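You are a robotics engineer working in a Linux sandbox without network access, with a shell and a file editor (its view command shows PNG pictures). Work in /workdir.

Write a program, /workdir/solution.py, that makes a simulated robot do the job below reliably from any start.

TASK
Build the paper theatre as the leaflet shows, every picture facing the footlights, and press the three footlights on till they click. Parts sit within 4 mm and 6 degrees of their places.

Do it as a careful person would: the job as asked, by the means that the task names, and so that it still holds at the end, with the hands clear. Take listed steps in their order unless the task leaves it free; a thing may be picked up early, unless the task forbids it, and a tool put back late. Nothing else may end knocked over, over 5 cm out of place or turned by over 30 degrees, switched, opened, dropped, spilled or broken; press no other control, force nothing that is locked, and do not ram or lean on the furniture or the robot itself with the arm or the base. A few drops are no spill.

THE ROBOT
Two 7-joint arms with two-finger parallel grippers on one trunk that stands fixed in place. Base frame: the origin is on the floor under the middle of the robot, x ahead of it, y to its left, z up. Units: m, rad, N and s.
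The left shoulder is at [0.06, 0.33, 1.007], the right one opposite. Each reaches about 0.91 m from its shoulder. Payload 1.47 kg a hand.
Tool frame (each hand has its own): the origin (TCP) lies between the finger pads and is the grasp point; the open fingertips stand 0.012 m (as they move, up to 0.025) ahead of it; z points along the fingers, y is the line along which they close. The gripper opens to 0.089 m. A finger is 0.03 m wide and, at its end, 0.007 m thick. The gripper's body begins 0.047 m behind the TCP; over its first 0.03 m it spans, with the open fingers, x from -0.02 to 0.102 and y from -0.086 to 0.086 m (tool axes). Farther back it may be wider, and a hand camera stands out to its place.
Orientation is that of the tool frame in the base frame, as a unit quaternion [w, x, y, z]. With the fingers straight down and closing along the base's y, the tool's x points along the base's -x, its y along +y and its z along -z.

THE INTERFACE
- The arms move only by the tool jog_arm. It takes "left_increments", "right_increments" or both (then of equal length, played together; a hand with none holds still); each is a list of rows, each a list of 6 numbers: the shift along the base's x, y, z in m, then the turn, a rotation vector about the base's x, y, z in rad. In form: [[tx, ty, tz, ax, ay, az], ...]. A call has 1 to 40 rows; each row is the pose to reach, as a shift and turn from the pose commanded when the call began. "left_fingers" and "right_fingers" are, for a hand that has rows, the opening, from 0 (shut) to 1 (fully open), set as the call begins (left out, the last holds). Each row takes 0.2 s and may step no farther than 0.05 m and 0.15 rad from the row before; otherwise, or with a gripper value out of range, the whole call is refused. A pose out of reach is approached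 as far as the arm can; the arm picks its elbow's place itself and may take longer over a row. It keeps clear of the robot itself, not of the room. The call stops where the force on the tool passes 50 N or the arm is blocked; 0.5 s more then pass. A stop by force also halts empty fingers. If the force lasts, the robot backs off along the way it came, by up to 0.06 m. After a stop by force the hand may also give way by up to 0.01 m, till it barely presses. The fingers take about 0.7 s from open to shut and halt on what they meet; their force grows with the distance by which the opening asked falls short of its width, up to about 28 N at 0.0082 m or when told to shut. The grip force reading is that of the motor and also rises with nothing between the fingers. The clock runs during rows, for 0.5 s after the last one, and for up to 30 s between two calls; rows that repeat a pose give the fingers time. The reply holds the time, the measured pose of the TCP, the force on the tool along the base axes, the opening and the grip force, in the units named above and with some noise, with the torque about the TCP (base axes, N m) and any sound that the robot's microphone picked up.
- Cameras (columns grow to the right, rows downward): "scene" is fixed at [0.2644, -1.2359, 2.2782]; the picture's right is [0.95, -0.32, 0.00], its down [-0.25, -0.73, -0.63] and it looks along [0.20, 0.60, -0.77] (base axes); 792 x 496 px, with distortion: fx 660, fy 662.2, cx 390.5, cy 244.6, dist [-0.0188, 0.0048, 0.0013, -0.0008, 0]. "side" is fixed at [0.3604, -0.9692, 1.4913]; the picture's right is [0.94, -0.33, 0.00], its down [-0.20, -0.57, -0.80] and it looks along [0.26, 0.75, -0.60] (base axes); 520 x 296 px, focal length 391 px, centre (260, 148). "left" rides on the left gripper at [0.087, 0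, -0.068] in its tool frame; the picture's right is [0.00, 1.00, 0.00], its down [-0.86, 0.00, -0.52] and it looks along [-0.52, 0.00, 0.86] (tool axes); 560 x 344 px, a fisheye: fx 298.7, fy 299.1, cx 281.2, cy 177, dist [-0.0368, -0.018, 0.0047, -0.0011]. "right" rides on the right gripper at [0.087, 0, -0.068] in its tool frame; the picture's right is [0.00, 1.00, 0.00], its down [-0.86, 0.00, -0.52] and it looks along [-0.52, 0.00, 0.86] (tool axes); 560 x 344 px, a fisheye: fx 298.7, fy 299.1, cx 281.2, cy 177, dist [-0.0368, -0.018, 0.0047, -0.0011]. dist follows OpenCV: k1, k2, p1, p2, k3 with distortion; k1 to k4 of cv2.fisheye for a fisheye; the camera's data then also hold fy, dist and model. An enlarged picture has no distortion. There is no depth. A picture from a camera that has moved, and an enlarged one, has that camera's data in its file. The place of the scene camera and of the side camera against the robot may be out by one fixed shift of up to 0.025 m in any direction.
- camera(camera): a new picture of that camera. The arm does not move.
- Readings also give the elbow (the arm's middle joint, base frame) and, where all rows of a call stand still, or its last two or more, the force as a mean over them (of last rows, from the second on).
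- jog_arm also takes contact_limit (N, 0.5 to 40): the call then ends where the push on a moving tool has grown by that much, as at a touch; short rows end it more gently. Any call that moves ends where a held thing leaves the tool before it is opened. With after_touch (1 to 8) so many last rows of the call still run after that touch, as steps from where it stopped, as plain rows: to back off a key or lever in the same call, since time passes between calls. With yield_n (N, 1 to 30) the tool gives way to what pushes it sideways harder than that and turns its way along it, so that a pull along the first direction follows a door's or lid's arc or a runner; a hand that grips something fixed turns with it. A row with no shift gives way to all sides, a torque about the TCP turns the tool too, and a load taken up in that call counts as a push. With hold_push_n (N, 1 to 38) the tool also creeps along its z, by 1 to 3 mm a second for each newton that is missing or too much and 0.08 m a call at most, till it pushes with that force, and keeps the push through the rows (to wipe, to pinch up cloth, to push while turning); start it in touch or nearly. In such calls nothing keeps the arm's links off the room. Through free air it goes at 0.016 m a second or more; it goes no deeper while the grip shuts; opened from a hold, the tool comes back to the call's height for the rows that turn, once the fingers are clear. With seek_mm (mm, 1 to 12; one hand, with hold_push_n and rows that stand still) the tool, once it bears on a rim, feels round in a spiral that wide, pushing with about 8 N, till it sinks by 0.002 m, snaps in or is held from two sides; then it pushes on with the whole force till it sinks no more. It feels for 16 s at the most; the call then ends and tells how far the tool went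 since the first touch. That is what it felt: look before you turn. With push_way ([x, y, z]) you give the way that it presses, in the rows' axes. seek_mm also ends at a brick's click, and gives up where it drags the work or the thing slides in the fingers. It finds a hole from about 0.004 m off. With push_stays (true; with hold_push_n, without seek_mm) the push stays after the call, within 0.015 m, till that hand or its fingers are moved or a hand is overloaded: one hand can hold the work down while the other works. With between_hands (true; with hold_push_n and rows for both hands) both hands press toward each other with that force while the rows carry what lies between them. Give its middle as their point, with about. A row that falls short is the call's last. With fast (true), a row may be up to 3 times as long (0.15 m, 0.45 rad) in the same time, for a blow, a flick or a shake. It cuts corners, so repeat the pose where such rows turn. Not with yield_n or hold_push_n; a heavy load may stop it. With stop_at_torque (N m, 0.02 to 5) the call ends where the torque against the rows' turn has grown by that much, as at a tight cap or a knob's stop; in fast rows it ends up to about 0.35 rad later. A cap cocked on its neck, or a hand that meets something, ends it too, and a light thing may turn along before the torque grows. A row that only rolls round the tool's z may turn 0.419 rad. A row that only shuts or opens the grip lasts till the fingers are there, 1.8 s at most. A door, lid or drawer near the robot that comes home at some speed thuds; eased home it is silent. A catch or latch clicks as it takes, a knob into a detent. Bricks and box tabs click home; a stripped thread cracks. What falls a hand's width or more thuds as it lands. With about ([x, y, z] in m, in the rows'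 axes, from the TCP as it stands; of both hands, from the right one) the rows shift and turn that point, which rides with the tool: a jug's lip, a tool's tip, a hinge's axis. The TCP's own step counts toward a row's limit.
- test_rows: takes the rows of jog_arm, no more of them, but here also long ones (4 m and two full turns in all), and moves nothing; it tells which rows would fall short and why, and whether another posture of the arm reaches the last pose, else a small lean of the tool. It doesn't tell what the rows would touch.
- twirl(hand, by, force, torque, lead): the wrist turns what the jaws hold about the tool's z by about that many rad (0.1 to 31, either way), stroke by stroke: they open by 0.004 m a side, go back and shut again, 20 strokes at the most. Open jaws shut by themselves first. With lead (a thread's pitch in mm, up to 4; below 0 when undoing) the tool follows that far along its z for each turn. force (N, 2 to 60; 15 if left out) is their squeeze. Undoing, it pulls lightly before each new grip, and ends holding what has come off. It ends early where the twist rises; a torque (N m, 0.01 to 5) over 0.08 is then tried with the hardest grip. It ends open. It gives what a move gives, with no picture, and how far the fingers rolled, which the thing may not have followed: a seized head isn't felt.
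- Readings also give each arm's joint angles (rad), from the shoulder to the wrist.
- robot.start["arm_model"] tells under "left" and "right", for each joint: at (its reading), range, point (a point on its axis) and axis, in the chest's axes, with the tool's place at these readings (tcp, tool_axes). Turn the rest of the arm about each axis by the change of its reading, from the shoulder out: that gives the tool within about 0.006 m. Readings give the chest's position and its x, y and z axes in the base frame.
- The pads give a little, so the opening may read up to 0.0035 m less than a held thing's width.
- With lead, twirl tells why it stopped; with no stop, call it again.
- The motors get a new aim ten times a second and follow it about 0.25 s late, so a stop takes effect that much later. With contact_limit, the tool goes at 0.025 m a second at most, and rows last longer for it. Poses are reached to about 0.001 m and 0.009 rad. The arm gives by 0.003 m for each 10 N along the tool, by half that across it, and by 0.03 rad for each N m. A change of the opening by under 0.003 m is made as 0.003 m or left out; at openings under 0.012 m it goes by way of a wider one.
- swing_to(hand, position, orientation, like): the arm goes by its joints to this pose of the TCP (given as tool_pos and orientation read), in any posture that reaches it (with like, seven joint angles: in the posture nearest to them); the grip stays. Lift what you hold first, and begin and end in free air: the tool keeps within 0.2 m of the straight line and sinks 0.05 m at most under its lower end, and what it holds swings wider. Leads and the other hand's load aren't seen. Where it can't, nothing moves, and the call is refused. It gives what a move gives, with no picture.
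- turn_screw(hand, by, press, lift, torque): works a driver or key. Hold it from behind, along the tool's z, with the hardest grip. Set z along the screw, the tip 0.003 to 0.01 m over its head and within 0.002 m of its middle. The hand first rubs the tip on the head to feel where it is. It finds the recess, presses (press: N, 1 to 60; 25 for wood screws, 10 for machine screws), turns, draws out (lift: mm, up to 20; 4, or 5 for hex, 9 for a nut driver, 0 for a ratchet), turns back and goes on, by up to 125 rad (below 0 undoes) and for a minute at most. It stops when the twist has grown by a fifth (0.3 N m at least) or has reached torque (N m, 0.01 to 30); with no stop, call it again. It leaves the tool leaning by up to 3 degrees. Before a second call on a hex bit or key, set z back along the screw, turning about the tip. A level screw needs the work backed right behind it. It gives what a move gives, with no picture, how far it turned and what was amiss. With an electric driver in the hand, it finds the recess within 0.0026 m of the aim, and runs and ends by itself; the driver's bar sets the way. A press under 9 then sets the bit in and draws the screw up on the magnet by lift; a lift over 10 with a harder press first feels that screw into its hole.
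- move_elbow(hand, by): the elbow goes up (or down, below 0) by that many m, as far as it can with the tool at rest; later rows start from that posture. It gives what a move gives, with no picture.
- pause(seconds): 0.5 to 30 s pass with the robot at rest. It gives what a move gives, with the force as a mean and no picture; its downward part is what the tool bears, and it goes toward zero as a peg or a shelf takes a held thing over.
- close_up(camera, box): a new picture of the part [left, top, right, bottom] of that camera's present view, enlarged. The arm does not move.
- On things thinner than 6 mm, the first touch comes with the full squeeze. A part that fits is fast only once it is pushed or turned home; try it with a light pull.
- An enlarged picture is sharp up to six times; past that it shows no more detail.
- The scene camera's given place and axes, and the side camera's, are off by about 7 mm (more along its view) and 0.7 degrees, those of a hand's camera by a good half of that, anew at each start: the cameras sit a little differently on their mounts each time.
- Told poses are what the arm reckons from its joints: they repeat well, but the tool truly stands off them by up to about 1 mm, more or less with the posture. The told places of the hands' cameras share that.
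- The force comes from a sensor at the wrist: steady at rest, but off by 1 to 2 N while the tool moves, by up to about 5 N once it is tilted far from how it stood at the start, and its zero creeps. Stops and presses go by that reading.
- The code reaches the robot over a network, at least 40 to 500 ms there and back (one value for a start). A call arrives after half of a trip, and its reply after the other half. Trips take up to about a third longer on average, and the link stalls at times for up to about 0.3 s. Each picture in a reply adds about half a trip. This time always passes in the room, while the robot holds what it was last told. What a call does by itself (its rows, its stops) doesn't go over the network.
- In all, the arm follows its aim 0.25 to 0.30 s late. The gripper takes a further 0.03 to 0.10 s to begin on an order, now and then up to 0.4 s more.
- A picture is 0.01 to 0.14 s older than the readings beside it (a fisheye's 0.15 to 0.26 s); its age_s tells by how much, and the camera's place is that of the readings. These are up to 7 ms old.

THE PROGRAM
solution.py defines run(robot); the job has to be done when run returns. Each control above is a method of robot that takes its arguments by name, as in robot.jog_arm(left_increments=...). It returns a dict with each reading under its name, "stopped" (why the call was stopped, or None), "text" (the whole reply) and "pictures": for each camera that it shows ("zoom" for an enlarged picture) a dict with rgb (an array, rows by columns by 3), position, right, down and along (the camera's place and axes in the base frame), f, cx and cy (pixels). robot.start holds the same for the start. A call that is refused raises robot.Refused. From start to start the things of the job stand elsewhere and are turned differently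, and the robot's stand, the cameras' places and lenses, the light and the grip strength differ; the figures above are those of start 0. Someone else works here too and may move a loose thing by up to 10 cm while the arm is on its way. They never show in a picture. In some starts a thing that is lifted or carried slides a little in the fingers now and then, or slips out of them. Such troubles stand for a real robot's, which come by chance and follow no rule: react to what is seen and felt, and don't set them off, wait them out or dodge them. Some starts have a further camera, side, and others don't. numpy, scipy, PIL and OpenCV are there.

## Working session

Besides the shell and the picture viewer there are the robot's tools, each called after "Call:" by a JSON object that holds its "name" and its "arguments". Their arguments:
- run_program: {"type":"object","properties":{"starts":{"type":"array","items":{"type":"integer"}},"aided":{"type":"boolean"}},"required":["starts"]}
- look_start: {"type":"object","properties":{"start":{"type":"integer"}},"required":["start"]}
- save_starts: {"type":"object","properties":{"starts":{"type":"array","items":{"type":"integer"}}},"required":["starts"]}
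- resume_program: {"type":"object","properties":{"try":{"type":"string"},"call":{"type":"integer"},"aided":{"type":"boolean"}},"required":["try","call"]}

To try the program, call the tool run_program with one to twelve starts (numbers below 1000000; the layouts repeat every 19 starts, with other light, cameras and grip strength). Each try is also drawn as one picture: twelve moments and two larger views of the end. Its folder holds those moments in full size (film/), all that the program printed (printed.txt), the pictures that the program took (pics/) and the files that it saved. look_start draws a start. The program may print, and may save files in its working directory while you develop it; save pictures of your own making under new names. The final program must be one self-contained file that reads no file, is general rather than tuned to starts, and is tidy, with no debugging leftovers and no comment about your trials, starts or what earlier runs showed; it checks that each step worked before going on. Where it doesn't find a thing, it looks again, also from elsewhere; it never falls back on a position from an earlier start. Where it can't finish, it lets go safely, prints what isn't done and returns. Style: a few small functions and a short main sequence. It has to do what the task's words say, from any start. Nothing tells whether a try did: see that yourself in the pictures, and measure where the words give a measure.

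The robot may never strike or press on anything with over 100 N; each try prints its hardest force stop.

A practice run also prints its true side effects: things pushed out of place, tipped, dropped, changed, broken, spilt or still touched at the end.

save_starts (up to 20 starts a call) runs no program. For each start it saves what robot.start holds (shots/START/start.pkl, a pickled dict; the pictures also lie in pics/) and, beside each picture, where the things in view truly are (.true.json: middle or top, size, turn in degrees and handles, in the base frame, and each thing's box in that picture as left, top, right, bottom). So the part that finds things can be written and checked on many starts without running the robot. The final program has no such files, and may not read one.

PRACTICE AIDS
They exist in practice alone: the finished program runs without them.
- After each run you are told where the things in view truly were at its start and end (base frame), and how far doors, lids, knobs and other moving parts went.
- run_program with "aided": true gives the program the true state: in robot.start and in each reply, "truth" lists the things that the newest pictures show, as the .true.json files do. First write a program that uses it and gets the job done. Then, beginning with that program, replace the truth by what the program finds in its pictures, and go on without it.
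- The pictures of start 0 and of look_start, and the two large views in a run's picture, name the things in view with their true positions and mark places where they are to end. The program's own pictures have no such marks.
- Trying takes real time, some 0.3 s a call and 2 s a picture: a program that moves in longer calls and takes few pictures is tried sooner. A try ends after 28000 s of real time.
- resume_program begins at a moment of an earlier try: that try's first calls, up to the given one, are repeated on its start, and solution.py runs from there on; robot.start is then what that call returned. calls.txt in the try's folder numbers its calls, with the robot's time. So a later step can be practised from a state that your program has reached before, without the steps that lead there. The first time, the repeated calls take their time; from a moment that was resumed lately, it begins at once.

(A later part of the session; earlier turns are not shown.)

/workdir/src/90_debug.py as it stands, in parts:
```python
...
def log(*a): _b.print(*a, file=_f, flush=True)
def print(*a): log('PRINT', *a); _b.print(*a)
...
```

Call:
{"name": "run_program", "arguments": {"starts": [19,20,23,24,32,22,26,27,28,30]}}

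```text
start 19: the program ran to its end; ended at 1041 s after 482 calls; force stops 0; side effects: none; picture: runs/029_start19/film.png
truly, at the start (base frame, m): theatre stage middle [0.693, -0.146, 0.758], turned 90.0 degrees; night sky backdrop middle [0.779, 0.136, 0.814], turned -90.0 degrees; pine cut-out middle [0.72, 0.21, 0.81], turned -90.0 degrees; pine cut-out middle [0.783, -0.497, 0.81], turned -80.0 degrees; cottage cut-out middle [0.635, -0.37, 0.782], turned -80.0 degrees; left oak cut-out middle [0.774, -0.43, 0.809], turned -80.0 degrees; right oak cut-out middle [0.72, 0.063, 0.809], turned -90.0 degrees; deer cut-out middle [0.656, 0.135, 0.785], turned -90.0 degrees; fern cut-out middle [0.655, 0.21, 0.77], turned -90.0 degrees; fern cut-out middle [0.658, -0.508, 0.77], turned -80.0 degrees; fox cut-out middle [0.656, 0.06, 0.774], turned -90.0 degrees; toadstool cut-out middle [0.647, -0.439, 0.769], turned -80.0 degrees; hare cut-out middle [0.6, 0.209, 0.773], turned -90.0 degrees; left curtain pillar middle [0.719, 0.133, 0.819], turned -90.0 degrees; right curtain pillar middle [0.76, -0.346, 0.819], turned -80.0 degrees; star crest middle [0.601, 0.104, 0.768], turned -90.0 degrees
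truly, at the end (base frame, m): theatre stage middle [0.588, -0.159, 0.758], turned -87.0 degrees; night sky backdrop middle [0.656, -0.156, 0.825], turned -88.0 degrees; pine cut-out middle [0.627, -0.097, 0.821], turned -87.0 degrees; pine cut-out middle [0.633, -0.216, 0.821], turned -87.0 degrees; cottage cut-out middle [0.63, -0.152, 0.793], turned -87.0 degrees; left oak cut-out middle [0.601, -0.088, 0.82], turned -87.0 degrees; right oak cut-out middle [0.607, -0.228, 0.82], turned -87.0 degrees; deer cut-out middle [0.605, -0.183, 0.796], turned -87.0 degrees; fern cut-out middle [0.575, -0.099, 0.781], turned -87.0 degrees; fern cut-out middle [0.581, -0.219, 0.781], turned -88.0 degrees; fox cut-out middle [0.577, -0.146, 0.785], turned -87.0 degrees; toadstool cut-out middle [0.55, -0.122, 0.78], turned -87.0 degrees; hare cut-out middle [0.553, -0.191, 0.784], turned -87.0 degrees; left curtain pillar middle [0.548, -0.074, 0.83], turned -87.0 degrees; right curtain pillar middle [0.556, -0.246, 0.83], turned -87.0 degrees; star crest middle [0.552, -0.161, 0.923], turned -88.0 degrees

start 20: the program ran to its end; ended at 876 s after 490 calls; force stops 0; side effects: none; picture: runs/029_start20/film.png
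truly, at the start (base frame, m): theatre stage middle [0.665, -0.128, 0.758], turned 88.0 degrees; night sky backdrop middle [0.768, 0.135, 0.814], turned -90.0 degrees; pine cut-out middle [0.71, 0.21, 0.81], turned -90.0 degrees; pine cut-out middle [0.788, -0.469, 0.81], turned -83.0 degrees; cottage cut-out middle [0.645, -0.336, 0.782], turned -83.0 degrees; left oak cut-out middle [0.781, -0.401, 0.809], turned -83.0 degrees; right oak cut-out middle [0.708, 0.063, 0.809], turned -90.0 degrees; deer cut-out middle [0.645, 0.136, 0.785], turned -90.0 degrees; fern cut-out middle [0.645, 0.21, 0.77], turned -90.0 degrees; fern cut-out middle [0.663, -0.475, 0.77], turned -83.0 degrees; fox cut-out middle [0.645, 0.06, 0.774], turned -90.0 degrees; toadstool cut-out middle [0.654, -0.405, 0.769], turned -83.0 degrees; hare cut-out middle [0.59, 0.21, 0.773], turned -90.0 degrees; left curtain pillar middle [0.708, 0.133, 0.819], turned -90.0 degrees; right curtain pillar middle [0.771, -0.317, 0.819], turned -83.0 degrees; star crest middle [0.59, 0.105, 0.768], turned -90.0 degrees
truly, at the end (base frame, m): theatre stage middle [0.597, -0.135, 0.758], turned -87.0 degrees; night sky backdrop middle [0.665, -0.132, 0.825], turned -87.0 degrees; pine cut-out middle [0.636, -0.073, 0.821], turned -87.0 degrees; pine cut-out middle [0.642, -0.193, 0.821], turned -87.0 degrees; cottage cut-out middle [0.639, -0.128, 0.793], turned -87.0 degrees; left oak cut-out middle [0.61, -0.065, 0.82], turned -87.0 degrees; right oak cut-out middle [0.616, -0.204, 0.82], turned -87.0 degrees; deer cut-out middle [0.614, -0.16, 0.796], turned -87.0 degrees; fern cut-out middle [0.584, -0.075, 0.781], turned -87.0 degrees; fern cut-out middle [0.59, -0.195, 0.781], turned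 -87.0 degrees; fox cut-out middle [0.586, -0.121, 0.785], turned -87.0 degrees; toadstool cut-out middle [0.559, -0.099, 0.78], turned -87.0 degrees; hare cut-out middle [0.563, -0.167, 0.784], turned -87.0 degrees; left curtain pillar middle [0.557, -0.05, 0.83], turned -87.0 degrees; right curtain pillar middle [0.565, -0.223, 0.83], turned -87.0 degrees; star crest middle [0.561, -0.136, 0.923], turned -87.0 degrees

start 23: the program ran to its end; ended at 812 s after 466 calls; force stops 0; side effects: none; picture: runs/029_start23/film.png
truly, at the start (base frame, m): theatre stage middle [0.71, -0.186, 0.758], turned -85.0 degrees; night sky backdrop middle [0.768, 0.085, 0.814], turned -90.0 degrees; pine cut-out middle [0.71, 0.16, 0.81], turned -90.0 degrees; pine cut-out middle [0.783, -0.554, 0.81], turned -87.0 degrees; cottage cut-out middle [0.651, -0.41, 0.782], turned -87.0 degrees; left oak cut-out middle [0.782, -0.486, 0.809], turned -87.0 degrees; right oak cut-out middle [0.708, 0.013, 0.809], turned -90.0 degrees; deer cut-out middle [0.645, 0.086, 0.785], turned -90.0 degrees; fern cut-out middle [0.645, 0.16, 0.77], turned -90.0 degrees; fern cut-out middle [0.658, -0.55, 0.77], turned -87.0 degrees; fox cut-out middle [0.645, 0.01, 0.774], turned -90.0 degrees; toadstool cut-out middle [0.655, -0.48, 0.769], turned -87.0 degrees; hare cut-out middle [0.59, 0.16, 0.773], turned -90.0 degrees; left curtain pillar middle [0.708, 0.083, 0.819], turned -90.0 degrees; right curtain pillar middle [0.778, -0.401, 0.819], turned -87.0 degrees; star crest middle [0.59, 0.055, 0.768], turned -90.0 degrees
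truly, at the end (base frame, m): theatre stage middle [0.598, -0.197, 0.758], turned -88.0 degrees; night sky backdrop middle [0.666, -0.195, 0.825], turned -88.0 degrees; pine cut-out middle [0.638, -0.136, 0.821], turned -88.0 degrees; pine cut-out middle [0.642, -0.256, 0.821], turned -88.0 degrees; cottage cut-out middle [0.64, -0.191, 0.793], turned -88.0 degrees; left oak cut-out middle [0.612, -0.127, 0.82], turned -88.0 degrees; right oak cut-out middle [0.617, -0.266, 0.82], turned -88.0 degrees; deer cut-out middle [0.615, -0.223, 0.796], turned -88.0 degrees; fern cut-out middle [0.586, -0.138, 0.781], turned -88.0 degrees; fern cut-out middle [0.595, -0.336, 0.766], turned -80.0 degrees; fox cut-out middle [0.588, -0.184, 0.785], turned -88.0 degrees; toadstool cut-out middle [0.561, -0.16, 0.78], turned -88.0 degrees; hare cut-out middle [0.563, -0.229, 0.784], turned -88.0 degrees; left curtain pillar middle [0.559, -0.113, 0.83], turned -88.0 degrees; right curtain pillar middle [0.565, -0.285, 0.83], turned -88.0 degrees; star crest middle [0.562, -0.199, 0.923], turned -88.0 degrees

start 24: the program ran to its end; ended at 754 s after 419 calls; force stops 0; side effects: theatre light is still touched; picture: runs/029_start24/film.png
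truly, at the start (base frame, m): theatre stage middle [0.652, -0.066, 0.758], turned -6.0 degrees; night sky backdrop middle [0.768, 0.185, 0.814], turned -90.0 degrees; pine cut-out middle [0.71, 0.26, 0.81], turned -90.0 degrees; pine cut-out middle [0.77, -0.445, 0.81], turned -90.0 degrees; cottage cut-out middle [0.645, -0.295, 0.782], turned -90.0 degrees; left oak cut-out middle [0.772, -0.377, 0.809], turned -90.0 degrees; right oak cut-out middle [0.708, 0.113, 0.809], turned -90.0 degrees; deer cut-out middle [0.645, 0.186, 0.785], turned -90.0 degrees; fern cut-out middle [0.645, 0.26, 0.77], turned -90.0 degrees; fern cut-out middle [0.645, -0.435, 0.77], turned -90.0 degrees; fox cut-out middle [0.645, 0.11, 0.774], turned -90.0 degrees; toadstool cut-out middle [0.645, -0.365, 0.769], turned -90.0 degrees; hare cut-out middle [0.59, 0.26, 0.773], turned -90.0 degrees; left curtain pillar middle [0.708, 0.183, 0.819], turned -90.0 degrees; right curtain pillar middle [0.772, -0.292, 0.819], turned -90.0 degrees; star crest middle [0.59, 0.155, 0.768], turned -90.0 degrees
truly, at the end (base frame, m): theatre stage middle [0.586, -0.091, 0.758], turned -87.0 degrees; night sky backdrop middle [0.656, -0.087, 0.825], turned -87.0 degrees; pine cut-out middle [0.625, -0.029, 0.821], turned -87.0 degrees; pine cut-out middle [0.63, -0.149, 0.821], turned -87.0 degrees; cottage cut-out middle [0.627, -0.084, 0.793], turned -87.0 degrees; left oak cut-out middle [0.598, -0.02, 0.82], turned -87.0 degrees; right oak cut-out middle [0.605, -0.16, 0.82], turned -87.0 degrees; deer cut-out middle [0.602, -0.115, 0.796], turned -87.0 degrees; fern cut-out middle [0.573, -0.031, 0.781], turned -87.0 degrees; fern cut-out middle [0.578, -0.151, 0.781], turned -88.0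 degrees; fox cut-out middle [0.575, -0.077, 0.785], turned -88.0 degrees; toadstool cut-out middle [0.548, -0.055, 0.78], turned -87.0 degrees; hare cut-out middle [0.551, -0.123, 0.784], turned -87.0 degrees; left curtain pillar middle [0.545, -0.006, 0.83], turned -87.0 degrees; right curtain pillar middle [0.554, -0.179, 0.83], turned -87.0 degrees; star crest middle [0.549, -0.092, 0.923], turned -88.0 degrees
<run_path>.Trouble: no click

start 32: the program ran to its end; ended at 938 s after 477 calls; force stops 0; side effects: none; picture: runs/029_start32/film.png
truly, at the start (base frame, m): theatre stage middle [0.603, -0.222, 0.758], turned 9.0 degrees; night sky backdrop middle [0.718, 0.085, 0.814], turned -90.0 degrees; pine cut-out middle [0.66, 0.16, 0.81], turned -90.0 degrees; pine cut-out middle [0.731, -0.549, 0.81], turned -86.0 degrees; cottage cut-out middle [0.597, -0.408, 0.782], turned -86.0 degrees; left oak cut-out middle [0.728, -0.482, 0.809], turned -86.0 degrees; right oak cut-out middle [0.658, 0.013, 0.809], turned -90.0 degrees; deer cut-out middle [0.595, 0.086, 0.785], turned -90.0 degrees; fern cut-out middle [0.595, 0.16, 0.77], turned -90.0 degrees; fern cut-out middle [0.606, -0.547, 0.77], turned -86.0 degrees; fox cut-out middle [0.595, 0.01, 0.774], turned -90.0 degrees; toadstool cut-out middle [0.601, -0.478, 0.769], turned -86.0 degrees; hare cut-out middle [0.54, 0.16, 0.773], turned -90.0 degrees; left curtain pillar middle [0.658, 0.083, 0.819], turned -90.0 degrees; right curtain pillar middle [0.723, -0.397, 0.819], turned -86.0 degrees; star crest middle [0.54, 0.055, 0.768], turned -90.0 degrees
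truly, at the end (base frame, m): theatre stage middle [0.544, -0.189, 0.758], turned -90.0 degrees; night sky backdrop middle [0.612, -0.189, 0.825], turned -90.0 degrees; pine cut-out middle [0.586, -0.129, 0.821], turned -90.0 degrees; pine cut-out middle [0.587, -0.249, 0.821], turned -90.0 degrees; cottage cut-out middle [0.587, -0.184, 0.793], turned -90.0 degrees; left oak cut-out middle [0.56, -0.12, 0.82], turned -90.0 degrees; right oak cut-out middle [0.561, -0.258, 0.82], turned -90.0 degrees; deer cut-out middle [0.56, -0.214, 0.796], turned -90.0 degrees; fern cut-out middle [0.534, -0.129, 0.781], turned -90.0 degrees; fern cut-out middle [0.534, -0.25, 0.781], turned -90.0 degrees; fox cut-out middle [0.534, -0.175, 0.785], turned -89.0 degrees; toadstool cut-out middle [0.507, -0.152, 0.78], turned -90.0 degrees; hare cut-out middle [0.509, -0.22, 0.784], turned -90.0 degrees; left curtain pillar middle [0.507, -0.103, 0.83], turned -90.0 degrees; right curtain pillar middle [0.508, -0.277, 0.83], turned -90.0 degrees; star crest middle [0.525, -0.197, 0.791], turned -67.0 degrees

start 22: the program ran to its end; ended at 865 s after 484 calls; force stops 0; side effects: none; picture: runs/029_start22/film.png
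truly, at the start (base frame, m): theatre stage middle [0.662, -0.15, 0.758], turned -85.0 degrees; night sky backdrop middle [0.768, 0.135, 0.814], turned -90.0 degrees; pine cut-out middle [0.71, 0.21, 0.81], turned -90.0 degrees; pine cut-out middle [0.781, -0.502, 0.81], turned -85.0 degrees; cottage cut-out middle [0.644, -0.363, 0.782], turned -85.0 degrees; left oak cut-out middle [0.777, -0.434, 0.809], turned -85.0 degrees; right oak cut-out middle [0.708, 0.063, 0.809], turned -90.0 degrees; deer cut-out middle [0.645, 0.136, 0.785], turned -90.0 degrees; fern cut-out middle [0.645, 0.21, 0.77], turned -90.0 degrees; fern cut-out middle [0.655, -0.502, 0.77], turned -85.0 degrees; fox cut-out middle [0.645, 0.06, 0.774], turned -90.0 degrees; toadstool cut-out middle [0.65, -0.433, 0.769], turned -85.0 degrees; hare cut-out middle [0.59, 0.21, 0.773], turned -90.0 degrees; left curtain pillar middle [0.708, 0.133, 0.819], turned -90.0 degrees; right curtain pillar middle [0.77, -0.35, 0.819], turned -85.0 degrees; star crest middle [0.59, 0.105, 0.768], turned -90.0 degrees
truly, at the end (base frame, m): theatre stage middle [0.589, -0.152, 0.758], turned -89.0 degrees; night sky backdrop middle [0.657, -0.151, 0.825], turned -89.0 degrees; pine cut-out middle [0.63, -0.092, 0.821], turned -89.0 degrees; pine cut-out middle [0.632, -0.212, 0.821], turned -89.0 degrees; cottage cut-out middle [0.631, -0.147, 0.793], turned -89.0 degrees; left oak cut-out middle [0.604, -0.082, 0.82], turned -89.0 degrees; right oak cut-out middle [0.606, -0.222, 0.82], turned -89.0 degrees; deer cut-out middle [0.605, -0.178, 0.796], turned -89.0 degrees; fern cut-out middle [0.578, -0.092, 0.781], turned -89.0 degrees; fern cut-out middle [0.58, -0.213, 0.781], turned -90.0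 degrees; fox cut-out middle [0.579, -0.139, 0.785], turned -89.0 degrees; toadstool cut-out middle [0.552, -0.114, 0.78], turned -89.0 degrees; hare cut-out middle [0.554, -0.183, 0.784], turned -89.0 degrees; left curtain pillar middle [0.552, -0.066, 0.83], turned -89.0 degrees; right curtain pillar middle [0.554, -0.239, 0.83], turned -89.0 degrees; star crest middle [0.554, -0.153, 0.923], turned -89.0 degrees

start 26: the program ran to its end; ended at 826 s after 438 calls; force stops 0; side effects: theatre stage is still touched; theatre light is still touched; picture: runs/029_start26/film.png
truly, at the start (base frame, m): theatre stage middle [0.66, -0.004, 0.758], turned -173.0 degrees; night sky backdrop middle [0.787, 0.241, 0.814], turned -88.0 degrees; pine cut-out middle [0.726, 0.314, 0.81], turned -88.0 degrees; pine cut-out middle [0.771, -0.37, 0.81], turned -88.0 degrees; cottage cut-out middle [0.641, -0.224, 0.782], turned -88.0 degrees; left oak cut-out middle [0.77, -0.302, 0.809], turned -88.0 degrees; right oak cut-out middle [0.73, 0.166, 0.809], turned -88.0 degrees; deer cut-out middle [0.664, 0.237, 0.785], turned -88.0 degrees; fern cut-out middle [0.661, 0.311, 0.77], turned -88.0 degrees; fern cut-out middle [0.645, -0.364, 0.77], turned -88.0 degrees; fox cut-out middle [0.667, 0.161, 0.774], turned -88.0 degrees; toadstool cut-out middle [0.643, -0.294, 0.769], turned -88.0 degrees; hare cut-out middle [0.606, 0.309, 0.773], turned -88.0 degrees; left curtain pillar middle [0.727, 0.236, 0.819], turned -88.0 degrees; right curtain pillar middle [0.768, -0.218, 0.819], turned -88.0 degrees; star crest middle [0.61, 0.204, 0.768], turned -88.0 degrees
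truly, at the end (base frame, m): theatre stage middle [0.596, -0.028, 0.758], turned -93.0 degrees; night sky backdrop middle [0.664, -0.031, 0.825], turned -93.0 degrees; pine cut-out middle [0.641, 0.03, 0.821], turned -92.0 degrees; pine cut-out middle [0.635, -0.09, 0.821], turned -93.0 degrees; cottage cut-out middle [0.638, -0.025, 0.793], turned -93.0 degrees; left oak cut-out middle [0.616, 0.04, 0.82], turned -93.0 degrees; right oak cut-out middle [0.609, -0.098, 0.82], turned -92.0 degrees; deer cut-out middle [0.611, -0.054, 0.796], turned -93.0 degrees; fern cut-out middle [0.589, 0.033, 0.781], turned -92.0 degrees; fern cut-out middle [0.583, -0.087, 0.781], turned -93.0 degrees; fox cut-out middle [0.587, -0.014, 0.785], turned -93.0 degrees; toadstool cut-out middle [0.562, 0.012, 0.78], turned -93.0 degrees; hare cut-out middle [0.559, -0.056, 0.784], turned -92.0 degrees; left curtain pillar middle [0.564, 0.06, 0.83], turned -93.0 degrees; right curtain pillar middle [0.556, -0.112, 0.83], turned -93.0 degrees; star crest middle [0.56, -0.026, 0.923], turned -93.0 degrees
<run_path>.Trouble: no click

start 27: the program ran to its end; ended at 771 s after 447 calls; force stops 0; side effects: none; picture: runs/029_start27/film.png
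truly, at the start (base frame, m): theatre stage middle [0.551, -0.098, 0.758], turned -93.0 degrees; night sky backdrop middle [0.668, 0.185, 0.814], turned -90.0 degrees; pine cut-out middle [0.61, 0.26, 0.81], turned -90.0 degrees; pine cut-out middle [0.67, -0.445, 0.81], turned -90.0 degrees; cottage cut-out middle [0.545, -0.295, 0.782], turned -90.0 degrees; left oak cut-out middle [0.672, -0.377, 0.809], turned -90.0 degrees; right oak cut-out middle [0.608, 0.112, 0.809], turned -90.0 degrees; deer cut-out middle [0.545, 0.186, 0.785], turned -90.0 degrees; fern cut-out middle [0.545, 0.26, 0.77], turned -90.0 degrees; fern cut-out middle [0.545, -0.435, 0.77], turned -90.0 degrees; fox cut-out middle [0.545, 0.11, 0.774], turned -90.0 degrees; toadstool cut-out middle [0.545, -0.365, 0.769], turned -90.0 degrees; hare cut-out middle [0.49, 0.26, 0.773], turned -90.0 degrees; left curtain pillar middle [0.608, 0.183, 0.819], turned -90.0 degrees; right curtain pillar middle [0.672, -0.293, 0.819], turned -90.0 degrees; star crest middle [0.49, 0.155, 0.768], turned -90.0 degrees
truly, at the end (base frame, m): theatre stage middle [0.495, -0.089, 0.758], turned -90.0 degrees; night sky backdrop middle [0.563, -0.089, 0.825], turned -90.0 degrees; pine cut-out middle [0.537, -0.029, 0.821], turned -90.0 degrees; pine cut-out middle [0.537, -0.15, 0.821], turned -91.0 degrees; cottage cut-out middle [0.537, -0.084, 0.793], turned -90.0 degrees; left oak cut-out middle [0.511, -0.02, 0.82], turned -90.0 degrees; right oak cut-out middle [0.511, -0.159, 0.82], turned -90.0 degrees; deer cut-out middle [0.511, -0.114, 0.796], turned -90.0 degrees; fern cut-out middle [0.485, -0.029, 0.781], turned -90.0 degrees; fern cut-out middle [0.485, -0.149, 0.781], turned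 -90.0 degrees; fox cut-out middle [0.485, -0.075, 0.785], turned -90.0 degrees; toadstool cut-out middle [0.459, -0.051, 0.78], turned -91.0 degrees; hare cut-out middle [0.459, -0.119, 0.784], turned -91.0 degrees; left curtain pillar middle [0.459, -0.003, 0.83], turned -90.0 degrees; right curtain pillar middle [0.458, -0.175, 0.83], turned -91.0 degrees; star crest middle [0.459, -0.088, 0.923], turned -90.0 degrees

start 28: the program ran to its end; ended at 756 s after 427 calls; force stops 0; side effects: theatre beam is still touched; picture: runs/029_start28/film.png
truly, at the start (base frame, m): theatre stage middle [0.672, -0.048, 0.758], turned -86.0 degrees; night sky backdrop middle [0.773, 0.226, 0.814], turned -93.0 degrees; pine cut-out middle [0.719, 0.304, 0.81], turned -93.0 degrees; pine cut-out middle [0.783, -0.392, 0.81], turned -80.0 degrees; cottage cut-out middle [0.634, -0.266, 0.782], turned -80.0 degrees; left oak cut-out middle [0.773, -0.325, 0.809], turned -80.0 degrees; right oak cut-out middle [0.71, 0.156, 0.809], turned -93.0 degrees; deer cut-out middle [0.65, 0.233, 0.785], turned -93.0 degrees; fern cut-out middle [0.654, 0.307, 0.77], turned -93.0 degrees; fern cut-out middle [0.658, -0.404, 0.77], turned -80.0 degrees; fox cut-out middle [0.646, 0.157, 0.774], turned -93.0 degrees; toadstool cut-out middle [0.646, -0.335, 0.769], turned -80.0 degrees; hare cut-out middle [0.599, 0.31, 0.773], turned -93.0 degrees; left curtain pillar middle [0.713, 0.227, 0.819], turned -93.0 degrees; right curtain pillar middle [0.758, -0.241, 0.819], turned -80.0 degrees; star crest middle [0.594, 0.205, 0.768], turned -93.0 degrees
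truly, at the end (base frame, m): theatre stage middle [0.59, -0.056, 0.758], turned -90.0 degrees; night sky backdrop middle [0.658, -0.055, 0.825], turned -90.0 degrees; pine cut-out middle [0.631, 0.004, 0.821], turned -90.0 degrees; pine cut-out middle [0.632, -0.115, 0.821], turned -90.0 degrees; cottage cut-out middle [0.632, -0.051, 0.793], turned -90.0 degrees; left oak cut-out middle [0.605, 0.014, 0.82], turned -90.0 degrees; right oak cut-out middle [0.606, -0.125, 0.82], turned -90.0 degrees; deer cut-out middle [0.606, -0.081, 0.796], turned -90.0 degrees; fern cut-out middle [0.579, 0.004, 0.781], turned -90.0 degrees; fern cut-out middle [0.58, -0.116, 0.781], turned -90.0 degrees; fox cut-out middle [0.58, -0.042, 0.785], turned -90.0 degrees; toadstool cut-out middle [0.554, -0.018, 0.78], turned -90.0 degrees; hare cut-out middle [0.554, -0.087, 0.784], turned -90.0 degrees; left curtain pillar middle [0.555, 0.034, 0.831], turned -90.0 degrees; right curtain pillar middle [0.554, -0.142, 0.83], turned -90.0 degrees; star crest middle [0.578, 0.203, 0.768], turned -93.0 degrees
<run_path>.Trouble: not in

start 30: the program ran to its end; ended at 801 s after 448 calls; force stops 0; side effects: none; picture: runs/029_start30/film.png
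truly, at the start (base frame, m): theatre stage middle [0.619, -0.046, 0.758], turned -94.0 degrees; night sky backdrop middle [0.726, 0.226, 0.814], turned -94.0 degrees; pine cut-out middle [0.673, 0.305, 0.81], turned -94.0 degrees; pine cut-out middle [0.725, -0.399, 0.81], turned -92.0 degrees; cottage cut-out middle [0.606, -0.244, 0.782], turned -92.0 degrees; left oak cut-out middle [0.729, -0.331, 0.809], turned -92.0 degrees; right oak cut-out middle [0.661, 0.158, 0.809], turned -94.0 degrees; deer cut-out middle [0.603, 0.235, 0.785], turned -94.0 degrees; fern cut-out middle [0.608, 0.309, 0.77], turned -94.0 degrees; fern cut-out middle [0.6, -0.384, 0.77], turned -92.0 degrees; fox cut-out middle [0.598, 0.16, 0.774], turned -94.0 degrees; toadstool cut-out middle [0.603, -0.314, 0.769], turned -92.0 degrees; hare cut-out middle [0.554, 0.313, 0.773], turned -94.0 degrees; left curtain pillar middle [0.666, 0.228, 0.819], turned -94.0 degrees; right curtain pillar middle [0.733, -0.246, 0.819], turned -92.0 degrees; star crest middle [0.546, 0.209, 0.768], turned -94.0 degrees
truly, at the end (base frame, m): theatre stage middle [0.554, -0.041, 0.758], turned -90.0 degrees; night sky backdrop middle [0.622, -0.041, 0.825], turned -90.0 degrees; pine cut-out middle [0.597, 0.019, 0.821], turned -90.0 degrees; pine cut-out middle [0.596, -0.101, 0.821], turned -91.0 degrees; cottage cut-out middle [0.596, -0.036, 0.793], turned -90.0 degrees; left oak cut-out middle [0.571, 0.029, 0.82], turned -90.0 degrees; right oak cut-out middle [0.57, -0.111, 0.82], turned -90.0 degrees; deer cut-out middle [0.57, -0.066, 0.796], turned -90.0 degrees; fern cut-out middle [0.545, 0.019, 0.781], turned -90.0 degrees; fern cut-out middle [0.544, -0.1, 0.781], turned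 -90.0 degrees; fox cut-out middle [0.544, -0.027, 0.785], turned -90.0 degrees; toadstool cut-out middle [0.519, -0.003, 0.78], turned -91.0 degrees; hare cut-out middle [0.518, -0.071, 0.784], turned -90.0 degrees; left curtain pillar middle [0.519, 0.046, 0.83], turned -90.0 degrees; right curtain pillar middle [0.518, -0.127, 0.83], turned -91.0 degrees; star crest middle [0.518, -0.041, 0.923], turned -91.0 degrees
```

```bash
cd /workdir && python3 tab.py 29 | cut -c1-420
```

```text
--- 19 (L0)
  right pine 160: H 0.86 1.0,0.0,-7.0 r-0.0
  deer 180: H 0.72 -1.2,0.0,-3.9 r2.4
  right oak 200: H 0.55 -0.5,-0.0,-1.0 r0.0
  left fern 260: IN -0.2,1.1,5.5 IN 0.0,1.1,-0.3
  right footlight 461: PORTAL -1.3,0.1 r0.1 real 1082 cpu 44
--- 20 (L1)
  right oak 207: H 0.44 -0.0,-0.0,-0.5 r-0.6
  fox 248: IN 0.3,0.6,9.8 IN 0.3,1.3,9.2 IN -0.6,1.2,0.3
  left fern 274: H 0.83 -1.5,0.0,-4.4 r4.2
  beam 394: own None
  right footlight 469: PORTAL 0.5,-0.1 r-0.2 real 1007 cpu 48
--- 22 (L3)
  left fern 262: IN 0.2,0.3,6.2 IN 0.8,0.4,6.6 IN 1.1,0.5,6.8 IN -0.3,-0.5,1.1
  right footlight 463: PORTAL 0.3,0.7 r-0.1 real 952 cpu 48
--- 23 (L4)
  left oak 202: H 0.83 -0.5,-0.0,-6.0 r0.6
  fox 224: H 0.76 0.2,0.0,-3.5 r-3.0
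  right fern 266: <heard: thud | stopped in row 8 (right hand): the held thing left the tool; the commanded pose is now the > ! trouble stopped in row 8 (right hand): the held thing left the tool; the commanded pose is now the measured one ! drop at [ 583. -280.  945.] rack [-202.  -48.  186.] stage [ 80. -16. 174.] ! views [62, 63, 64] ! own slot 0.1 [9.39, 0.0, 5.42, 0.0, -9.6, -0.0]
  right footlight 445: PORTAL 0.2,0.1 r0.2 real 915 cpu 44
--- 24 (L5)
  right pine 137: H 0.85 1.0,0.0,-7.0 r-0.6
  left oak 197: H 0.81 -1.5,0.0,-11.5 r1.2
  hare 300: H 0.77 -1.0,0.0,-3.5 r0.0
  left footlight 405: ! trouble no click ! <run_path>.Trouble: no click real 850 cpu 39
--- 26 (L7)
  beam 367: H 0.44 -0.5,0.0,-1.0 r0.0
  middle footlight 427: ! trouble no click ! <run_path>.Trouble: no click real 899 cpu 42
--- 27 (L8)
  right footlight 426: PORTAL -0.1,-0.1 r0.1 real 870 cpu 39
--- 28 (L9)
  right pine 135: H 0.87 1.0,0.0,-3.5 r0.0
  left oak 195: GRIP 0.8,0.8,2.1
  beam 360: own None H 0.42 1.0,0.0,-1.5 r-0.0 IN -0.4,1.7,6.8 IN -0.2,3.3,6.7 IN -0.2,3.8,6.7 IN -0.1,0.5,6.6 IN 0.1,1.2,6.5 IN 2.4,1.8,6.5 IN 2.4,2.4,6.5 IN -2.9,2.6,6.9 IN -2.9,3.0,6.9 own None H 0.42 1.6,0.0,-1.4 r-3.0 IN -0.1,1.7,6.6 IN -0.1,2.1,6.6 IN 0.0,3.3,6.6 IN -0.2,3.4,6.6 IN 0.0,0.9,6.6 IN -0.2,1.1,6.6 IN 2.3,1.6,6.4 IN 2.4,2.5,6.6 IN -3.2,1.6,6.9 IN -3.1,2.1,6.9 own None H 0.44 1.6,0.0,-0.9 r-3.0 IN 0.1
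--- 30 (L11)
  beam 351: H 0.43 0.5,0.0,-0.5 r-0.0 S 0.54 -0.0,0.0,1.0 r0.0
  right footlight 427: PORTAL 0.7,0.4 r-0.1 real 870 cpu 40
--- 32 (L13)
  fox 235: H 0.67 0.2,-0.0,-3.5 r-2.4
  left fern 255: H 0.78 -0.9,-0.0,-3.9 r4.8
  right pillar 357: H 0.85 -3.5,0.0,-6.5 r1.2
  crest 397: IN -0.0,1.4,13.4 IN 0.5,1.1,0.2 <heard: thud> S 0.17 -18.8,0.0,-11.2 r3.6
  right footlight 456: PORTAL 1.5,-1.9 r-0.0 real 1003 cpu 44
```

```bash
cd /workdir && python3 - <<'E'
import glob,re
for d in sorted(glob.glob('runs/024_*')+glob.glob('runs/029_*'),key=lambda d:(d[-2:],d)):
    z=[]
    for l in open(d+'/log.txt'):
        if l.startswith('HELD'):
            x=eval(re.search(r'\[.*\]',l)[0]); z.append('%5.1f'%x[2] if 'footl' not in l else '(%.1f,%.1f)'%(x[0],x[1]))
    print(d[5:],' '.join(z[:19]))
E
grep -A40 "===== left footlight" runs/029_start24/log.txt | grep -v "^  File\|^    " | cut -c1-250 | head -30; grep -A40 "===== middle footlight" runs/029_start26/log.txt | grep -v "^  File\|^    [a-z]" | cut -c1-250 | head -22
```

```text
024_start19  -2.0
029_start19  -1.0  -2.0  -1.5  -7.0  -3.9  -1.0  -2.5  -1.5  -1.0  -2.0  -2.0  -1.0  -1.5  -1.5  -1.5  -1.0 (0.0,-0.0) (0.6,-0.3) (0.0,-0.3)
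024_start20 
029_start20  -1.5  -0.5  -3.0   0.0  -1.0  -0.5  -2.0  -1.0  -4.4  -1.0  -1.5  -1.0   0.0  -1.0  -2.0  -1.5 (-0.3,1.2) (-0.6,0.0) (0.3,0.3)
024_start21  -1.0  -1.5  -1.0  -0.5  -1.5  -1.0  -0.5  -0.4  -0.5  -0.9  -0.5   0.5  -1.0  -1.0  -1.0  -0.5 (-0.3,0.0) (-0.6,0.3) (0.3,0.0)
029_start22  -0.5   0.0  -1.5  -2.0  -1.5  -0.5  -0.5  -1.0  -0.5   0.0   0.0  -1.0  -1.5   0.5   0.5  -1.0 (-0.3,0.6) (-0.3,0.3) (0.6,-0.6)
024_start23  -0.5  -1.0  -6.5  -1.5  -3.4  -1.0  -1.5  -1.0  -1.5
029_start23  -2.0   0.5  -1.5  -1.5  -1.0  -0.5  -6.0  -3.5  -0.5  -0.0  -0.5  -2.0  -1.0  -0.5  -0.5 (-0.3,0.3) (-0.3,0.3) (-0.6,0.6)
024_start24  -0.5
029_start24  -1.5  -0.5  -1.5  -7.0  -1.0  -1.5 -11.5  -1.5  -1.5   0.5  -0.5  -3.5  -1.0   0.5  -1.5  -1.0 (0.6,0.3)
024_start25  -1.5  -1.5  -1.0  -1.5  -1.0  -2.0  -0.5  -1.5  -1.0  -1.5  -2.0  -0.0  -2.0  -1.5  -1.5  -0.5 (-0.6,0.3) (-0.9,0.0) (-0.6,-0.3)
029_start26  -1.0  -0.5  -0.5  -0.5  -1.0  -1.0   1.0  -0.5  -0.5  -1.0  -1.0  -0.5  -1.5  -0.5  -1.0  -1.0 (-0.3,0.3) (0.3,0.0)
029_start27  -1.5  -1.0  -1.5  -2.0  -1.5  -2.0  -1.5  -0.5  -0.5  -1.0  -1.5  -1.0  -1.5  -1.0  -1.0  -1.0 (0.6,0.0) (0.0,0.3) (0.3,-0.3)
029_start28  -0.5  -1.5  -1.5  -3.5  -0.5  -1.5  -3.0  -1.0   0.0  -1.0  -1.5  -1.0  -1.0  -2.0  -1.5  -1.4  -0.9
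024_start29  -1.5  -1.0  -2.0  -1.5  -2.0  -1.0  -0.5  -1.0  -1.5  -0.5   0.0  -0.5  -1.0  -1.0  -1.5  -0.5 (0.3,-0.3) (-0.3,-0.6) (0.3,-0.9)
029_start30  -2.0  -1.0  -1.5  -2.5  -1.0  -2.0  -1.0  -1.0  -1.5  -1.5  -1.5  -0.5  -1.5  -1.5  -0.5  -0.5 (0.0,0.3) (0.6,-0.3) (0.3,0.0)
024_start32  -1.0  -1.5  -0.5  -4.5  -1.4  -1.0  -3.5  -5.0
029_start32  -1.0  -0.5  -1.0  -1.0  -0.5  -0.0  -0.5  -3.5  -3.9  -1.0  -2.0  -0.6   0.0  -6.5  -2.0  -1.0 (-0.3,-0.3) (-0.3,0.0) (0.0,-0.0)
===== left footlight 405
  #408 t736.7 r mount_light n33 at [572.5, -309.5, 988.6] e [-0.1, 0.7, -0.5, 0.4, 0.0, 0.1] F [0.1, 1.1, -1.4] gap 0.0 20.0 q [0.8, -0.2, -0.5, 2.5, 1.0, -0.3, -0.9] 
  #409 t738.5 r mount_light n5 at [572.6, -310.6, 831.9] e [-0.0, -0.4, -0.5, -0.3, -0.2, -0.2] F [0.3, 1.5, -1.1] gap 60.1 0.1 q [0.7, 0.5, -0.7, 2.6, -0.2, -0.8, 0.4] 
  #410 view 88 r see_light/mount_light (560, 560)
   match v88 see_light/mount_light 0.93 [580.87, -311.13, 759.46, -0.0, -0.0, -90.18] off [0.9, -1.5, 0.0, 0.0, 0.0, 0.0]
  #411 t739.9 r fingers/grasp/mount_light n2 at [572.5, -310.8, 832.0] e [-0.1, -0.2, 0.1, 0.1, 0.1, 0.0] F [0.5, 1.5, -1.3] gap 34.0 0.1 q [0.7, 0.5, -0.7, 2.6, -0.2, -0.8, 0.4] 
  #412 t741.0 r grasp/mount_light n2 at [571.1, -311.3, 817.9] e [-0.0, -0.2, 0.5, -0.2, -0.1, -0.2] F [0.0, 1.5, -0.8] gap 34.0 0.1 q [0.7, 0.6, -0.7, 2.6, -0.2, -0.9, 0.5] 
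  #413 t743.0 r grasp/mount_light n2 at [571.1, -310.9, 787.7] e [-0.0, 0.2, 0.3, 0.1, 0.0, 0.1] F [0.3, 1.5, -0.9] gap 34.0 0.1 q [0.7, 0.7, -0.7, 2.6, -0.2, -1.0, 0.5] 
  #414 t744.5 r fingers/grasp/mount_light n2 at [571.0, -311.0, 787.4] e [-0.1, -0.1, -0.3, 0.0, -0.0, -0.0] F [0.1, 1.7, -1.1] gap 14.9 25.2 q [0.7, 0.7, -0.7, 2.6, -0.2, -1.0, 0.5] 
GRIP left footlight [-0.14, -0.13, -0.02, -0.05, 0.05, 0.08] -342
  #415 t748.0 r mount_light n14 at [504.5, -40.0, 812.3] e [-0.5, 0.2, 0.3, 0.2, 0.3, 0.3] F [0.2, 1.5, -1.5] gap 14.9 24.8 q [1.6, 0.7, -0.6, 2.4, 0.9, -0.5, 0.2] 
  #417 view 89 r mount_light (560, 560)
   fit v89 stage from [585.24, -91.79, 770.1, 0.0, 0.0, -87.47] moved [-0.56, -0.16, 0.0, 0.0, 0.0, -0.15]
  #418 view 90 r see_light/mount_light (560, 560)
   match v90 see_light/mount_light 0.89 [514.67, -40.41, 784.31, -0.05, 0.34, -87.16] off [0.6, 0.3, 0.0, 0.0, -0.0, 0.0]
HELD left footlight 0.89 [0.6, 0.3, -0.0, 0.0, -0.0, -0.0]
  #419 t754.0 r mount_light n19 at [506.4, -39.8, 797.5] e [1.8, -1.0, -0.5, 0.1, -0.4, -0.1] F [2.0, 0.0, 0.0] gap 14.9 24.9 q [1.5, 0.7, -0.6, 2.4, 0.9, -0.5, 0.2] 
NOTE trouble no click
Traceback (most recent call last):
<run_path>.Trouble: no click

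PRINT <run_path>.Trouble: no click
real 850 cpu 39
===== middle footlight 427
  #428 t810.2 r mount_light n5 at [568.4, -303.8, 833.0] e [0.2, -0.4, 0.3, -0.3, 0.3, -0.4] F [-0.9, 0.4, 0.8] gap 60.1 0.1 q [-0.2, 0.4, 0.3, 2.7, 0.2, -0.8, -0.2] 
  #429 view 94 r see_light/mount_light (560, 560)
   match v94 see_light/mount_light 0.87 [576.44, -302.54, 759.78, 0.0, 0.0, -88.44] off [-0.6, -1.5, 0.0, 0.0, 0.0, -0.0]
  #430 t812.0 r fingers/grasp/mount_light n2 at [568.1, -303.7, 832.9] e [-0.3, 0.1, -0.1, 0.1, 0.0, 0.6] F [-0.9, 0.6, 0.9] gap 34.1 0.0 q [-0.2, 0.4, 0.3, 2.7, 0.2, -0.8, -0.2] 
  #431 t813.1 r grasp/mount_light n2 at [567.9, -301.9, 817.0] e [1.2, 0.9, -0.7, 0.2, 0.1, -0.4] F [-0.8, 0.4, 0.9] gap 34.1 0.0 q [-0.2, 0.5, 0.3, 2.6, 0.2, -0.9, -0.2] 
  #432 t815.2 r grasp/mount_light n2 at [565.5, -303.3, 787.8] e [-1.2, -0.5, 0.1, 0.1, 0.1, 0.0] F [-0.6, 0.3, 1.0] gap 34.1 0.1 q [-0.2, 0.6, 0.3, 2.6, 0.1, -1.0, -0.2] 
  #433 t816.5 r fingers/grasp/mount_light n2 at [565.5, -303.3, 787.9] e [0.0, 0.0, 0.1, -0.3, -0.4, 0.0] F [-0.6, 0.5, 0.8] gap 14.9 28.0 q [-0.2, 0.6, 0.3, 2.6, 0.1, -1.0, -0.2] 
GRIP middle footlight [0.52, -1.01, 0.22, 0.36, -0.14, 0.03] -345
  #434 t820.0 r mount_light n14 at [516.6, -24.6, 812.9] e [-0.0, -0.2, 0.4, 0.1, 0.4, 0.4] F [-0.7, 0.5, 0.6] gap 14.9 27.6 q [0.5, 0.8, 0.5, 2.1, 1.2, -1.1, -0.6] 
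  #436 view 95 r mount_light (560, 560)
   fit v95 stage from [595.52, -27.88, 770.34, -0.0, -0.0, -92.88] moved [-0.11, 0.27, 0.0, 0.0, 0.0, -0.0]
  #437 view 96 r see_light/mount_light (560, 560)
   match v96 see_light/mount_light 0.88 [527.36, -24.88, 784.71, -0.26, 0.38, -92.49] off [0.3, 0.0, 0.0, 0.0, 0.0, -0.0]
HELD middle footlight 0.88 [0.3, 0.0, -0.0, -0.0, -0.0, -0.0]
  #438 t826.3 r mount_light n19 at [518.7, -24.1, 797.0] e [1.8, -0.1, -1.5, -0.1, -0.4, -0.3] F [1.9, 0.4, -1.2] gap 14.9 28.0 q [0.5, 0.8, 0.5, 2.1, 1.2, -1.1, -0.5] 
NOTE trouble no click
Traceback (most recent call last):
```

```bash
cd /workdir && grep -h -A1 "^HELD.*footlight" runs/029_*/log.txt | grep "#" | sed 's/.* e \[/e [/' | cut -c1-140; ls runs/029_start24/film runs/029_start24/pics | head -20; tail -3 runs/029_start24/calls.txt
```

```text
e [0.3, 0.1, -1.3, -0.1, -0.1, 0.1] F [0.7, -0.2, -0.8] gap 14.8 22.5 q [2.1, 1.3, -1.2, 2.3, 2.4, 0.3, -0.9] 
e [0.7, -0.0, -0.9, 0.1, -0.0, 0.2] F [-1.8, -0.3, -2.0] gap 14.8 22.9 q [2.0, 1.3, -1.2, 2.5, 2.6, 0.5, -1.1] 
e [0.4, 0.0, -0.9, -0.0, 0.0, 0.0] F [-1.6, -0.3, 1.2] gap 14.8 23.0 q [2.0, 1.3, -1.3, 2.6, 2.6, 0.6, -1.3] 
e [0.2, -0.3, -0.4, 0.1, -0.3, -0.3] F [2.2, -0.2, 0.2] gap 14.9 27.8 q [2.0, 1.2, -1.2, 2.3, 2.4, 0.2, -1.0] 
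e [0.2, -0.0, -0.9, -0.1, -0.0, -0.4] F [-0.2, 0.0, 0.0] gap 14.9 27.9 q [2.0, 1.2, -1.2, 2.4, 2.5, 0.4, -1.2] 
e [0.4, -0.2, -0.4, 0.1, -0.0, 0.1] F [0.0, -0.3, 0.0] gap 14.9 28.2 q [1.9, 1.2, -1.3, 2.5, 2.6, 0.5, -1.3] 
e [0.8, -0.2, -0.5, 0.1, 0.0, 0.1] F [-0.1, 0.5, 0.9] gap 14.8 25.8 q [2.0, 1.2, -1.2, 2.3, 2.4, 0.2, -0.9] 
e [0.1, -0.2, -0.5, 0.1, 0.0, -0.0] F [-0.7, 0.6, -1.9] gap 14.8 26.3 q [2.0, 1.3, -1.2, 2.4, 2.6, 0.4, -1.1] 
e [0.4, -0.0, -0.0, -0.0, -0.2, 0.0] F [0.0, 0.5, 0.4] gap 14.8 25.7 q [2.0, 1.3, -1.3, 2.5, 2.6, 0.5, -1.3] 
e [0.5, -0.2, -0.8, -0.0, 0.0, -0.3] F [0.7, 0.3, 0.7] gap 14.8 27.9 q [2.0, 1.3, -1.2, 2.4, 2.5, 0.4, -1.1] 
e [0.3, -0.2, -1.0, -0.0, -0.0, -0.3] F [3.5, 0.1, -2.1] gap 14.8 28.2 q [1.9, 1.3, -1.3, 2.5, 2.6, 0.5, -1.3] 
e [0.4, 0.2, -1.3, 0.0, 0.3, 0.1] F [0.2, 2.6, -2.8] gap 14.8 27.4 q [1.8, 1.2, -1.3, 2.6, 2.7, 0.7, -1.5] 
e [1.8, -1.0, -0.5, 0.1, -0.4, -0.1] F [2.0, 0.0, 0.0] gap 14.9 24.9 q [1.5, 0.7, -0.6, 2.4, 0.9, -0.5, 0.2] 
e [0.4, -0.1, -0.7, 0.2, 0.3, 0.1] F [-0.3, 0.5, -0.9] gap 14.9 27.8 q [0.7, 0.9, 0.5, 1.8, 1.3, -1.1, -0.7] 
e [1.8, -0.1, -1.5, -0.1, -0.4, -0.3] F [1.9, 0.4, -1.2] gap 14.9 28.0 q [0.5, 0.8, 0.5, 2.1, 1.2, -1.1, -0.5] 
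e [-0.0, 0.4, -0.2, -0.0, -0.0, -0.2] F [1.1, 0.0, -2.1] gap 14.7 27.5 q [1.3, 0.6, -0.1, 2.4, 1.4, -0.8, -0.2] 
e [0.1, 0.2, -0.2, 0.0, -0.0, -0.1] F [3.2, -0.1, 0.2] gap 14.7 27.8 q [1.2, 0.5, -0.1, 2.6, 1.1, -0.9, 0.0] 
e [-0.1, -0.6, -0.2, -0.1, -0.3, -0.2] F [1.2, -2.6, 0.7] gap 14.7 28.0 q [1.1, 0.5, -0.1, 2.8, 0.9, -1.0, 0.2] 
e [0.5, -0.2, -0.4, -0.2, 0.1, 0.2] F [-0.4, -1.5, 1.5] gap 14.8 27.9 q [0.5, 0.9, 0.7, 2.0, 1.2, -1.2, -0.6] 
e [0.1, -0.4, -0.3, 0.0, -0.2, 0.1] F [0.0, -1.3, 1.6] gap 14.8 28.0 q [0.3, 0.8, 0.7, 2.3, 1.1, -1.3, -0.5] 
e [0.5, 0.8, -0.4, 0.2, -0.2, -0.2] F [-0.1, -0.8, 1.6] gap 14.8 28.0 q [0.2, 0.8, 0.8, 2.4, 1.0, -1.3, -0.4] 
e [0.3, -0.0, -0.6, 0.1, 0.1, 0.1] F [-0.9, -1.6, -1.3] gap 14.8 27.4 q [2.2, 1.2, -1.2, 2.5, 2.5, 0.3, -1.0] 
e [0.2, -0.2, -0.5, 0.1, -0.2, 0.1] F [-1.0, -1.2, -1.6] gap 14.8 27.8 q [2.2, 1.3, -1.2, 2.6, 2.6, 0.4, -1.2] 
e [0.1, -0.1, -0.5, 0.1, -0.0, 0.0] F [-1.4, -1.8, -1.8] gap 14.8 28.0 q [2.1, 1.2, -1.3, 2.7, 2.7, 0.6, -1.3] 
runs/029_start24/film:
00_0s.png
01_25s.png
02_67s.png
03_95s.png
04_121s.png
05_185s.png
06_235s.png
07_328s.png
08_405s.png
09_503s.png
10_688s.png
11_754s.png

runs/029_start24/pics:
000_left.json
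000_left.png
000_right.json
000_right.png
000_scene.json
417 749.2 s close_up
418 749.4 s close_up
419 754.0 s jog_arm
```

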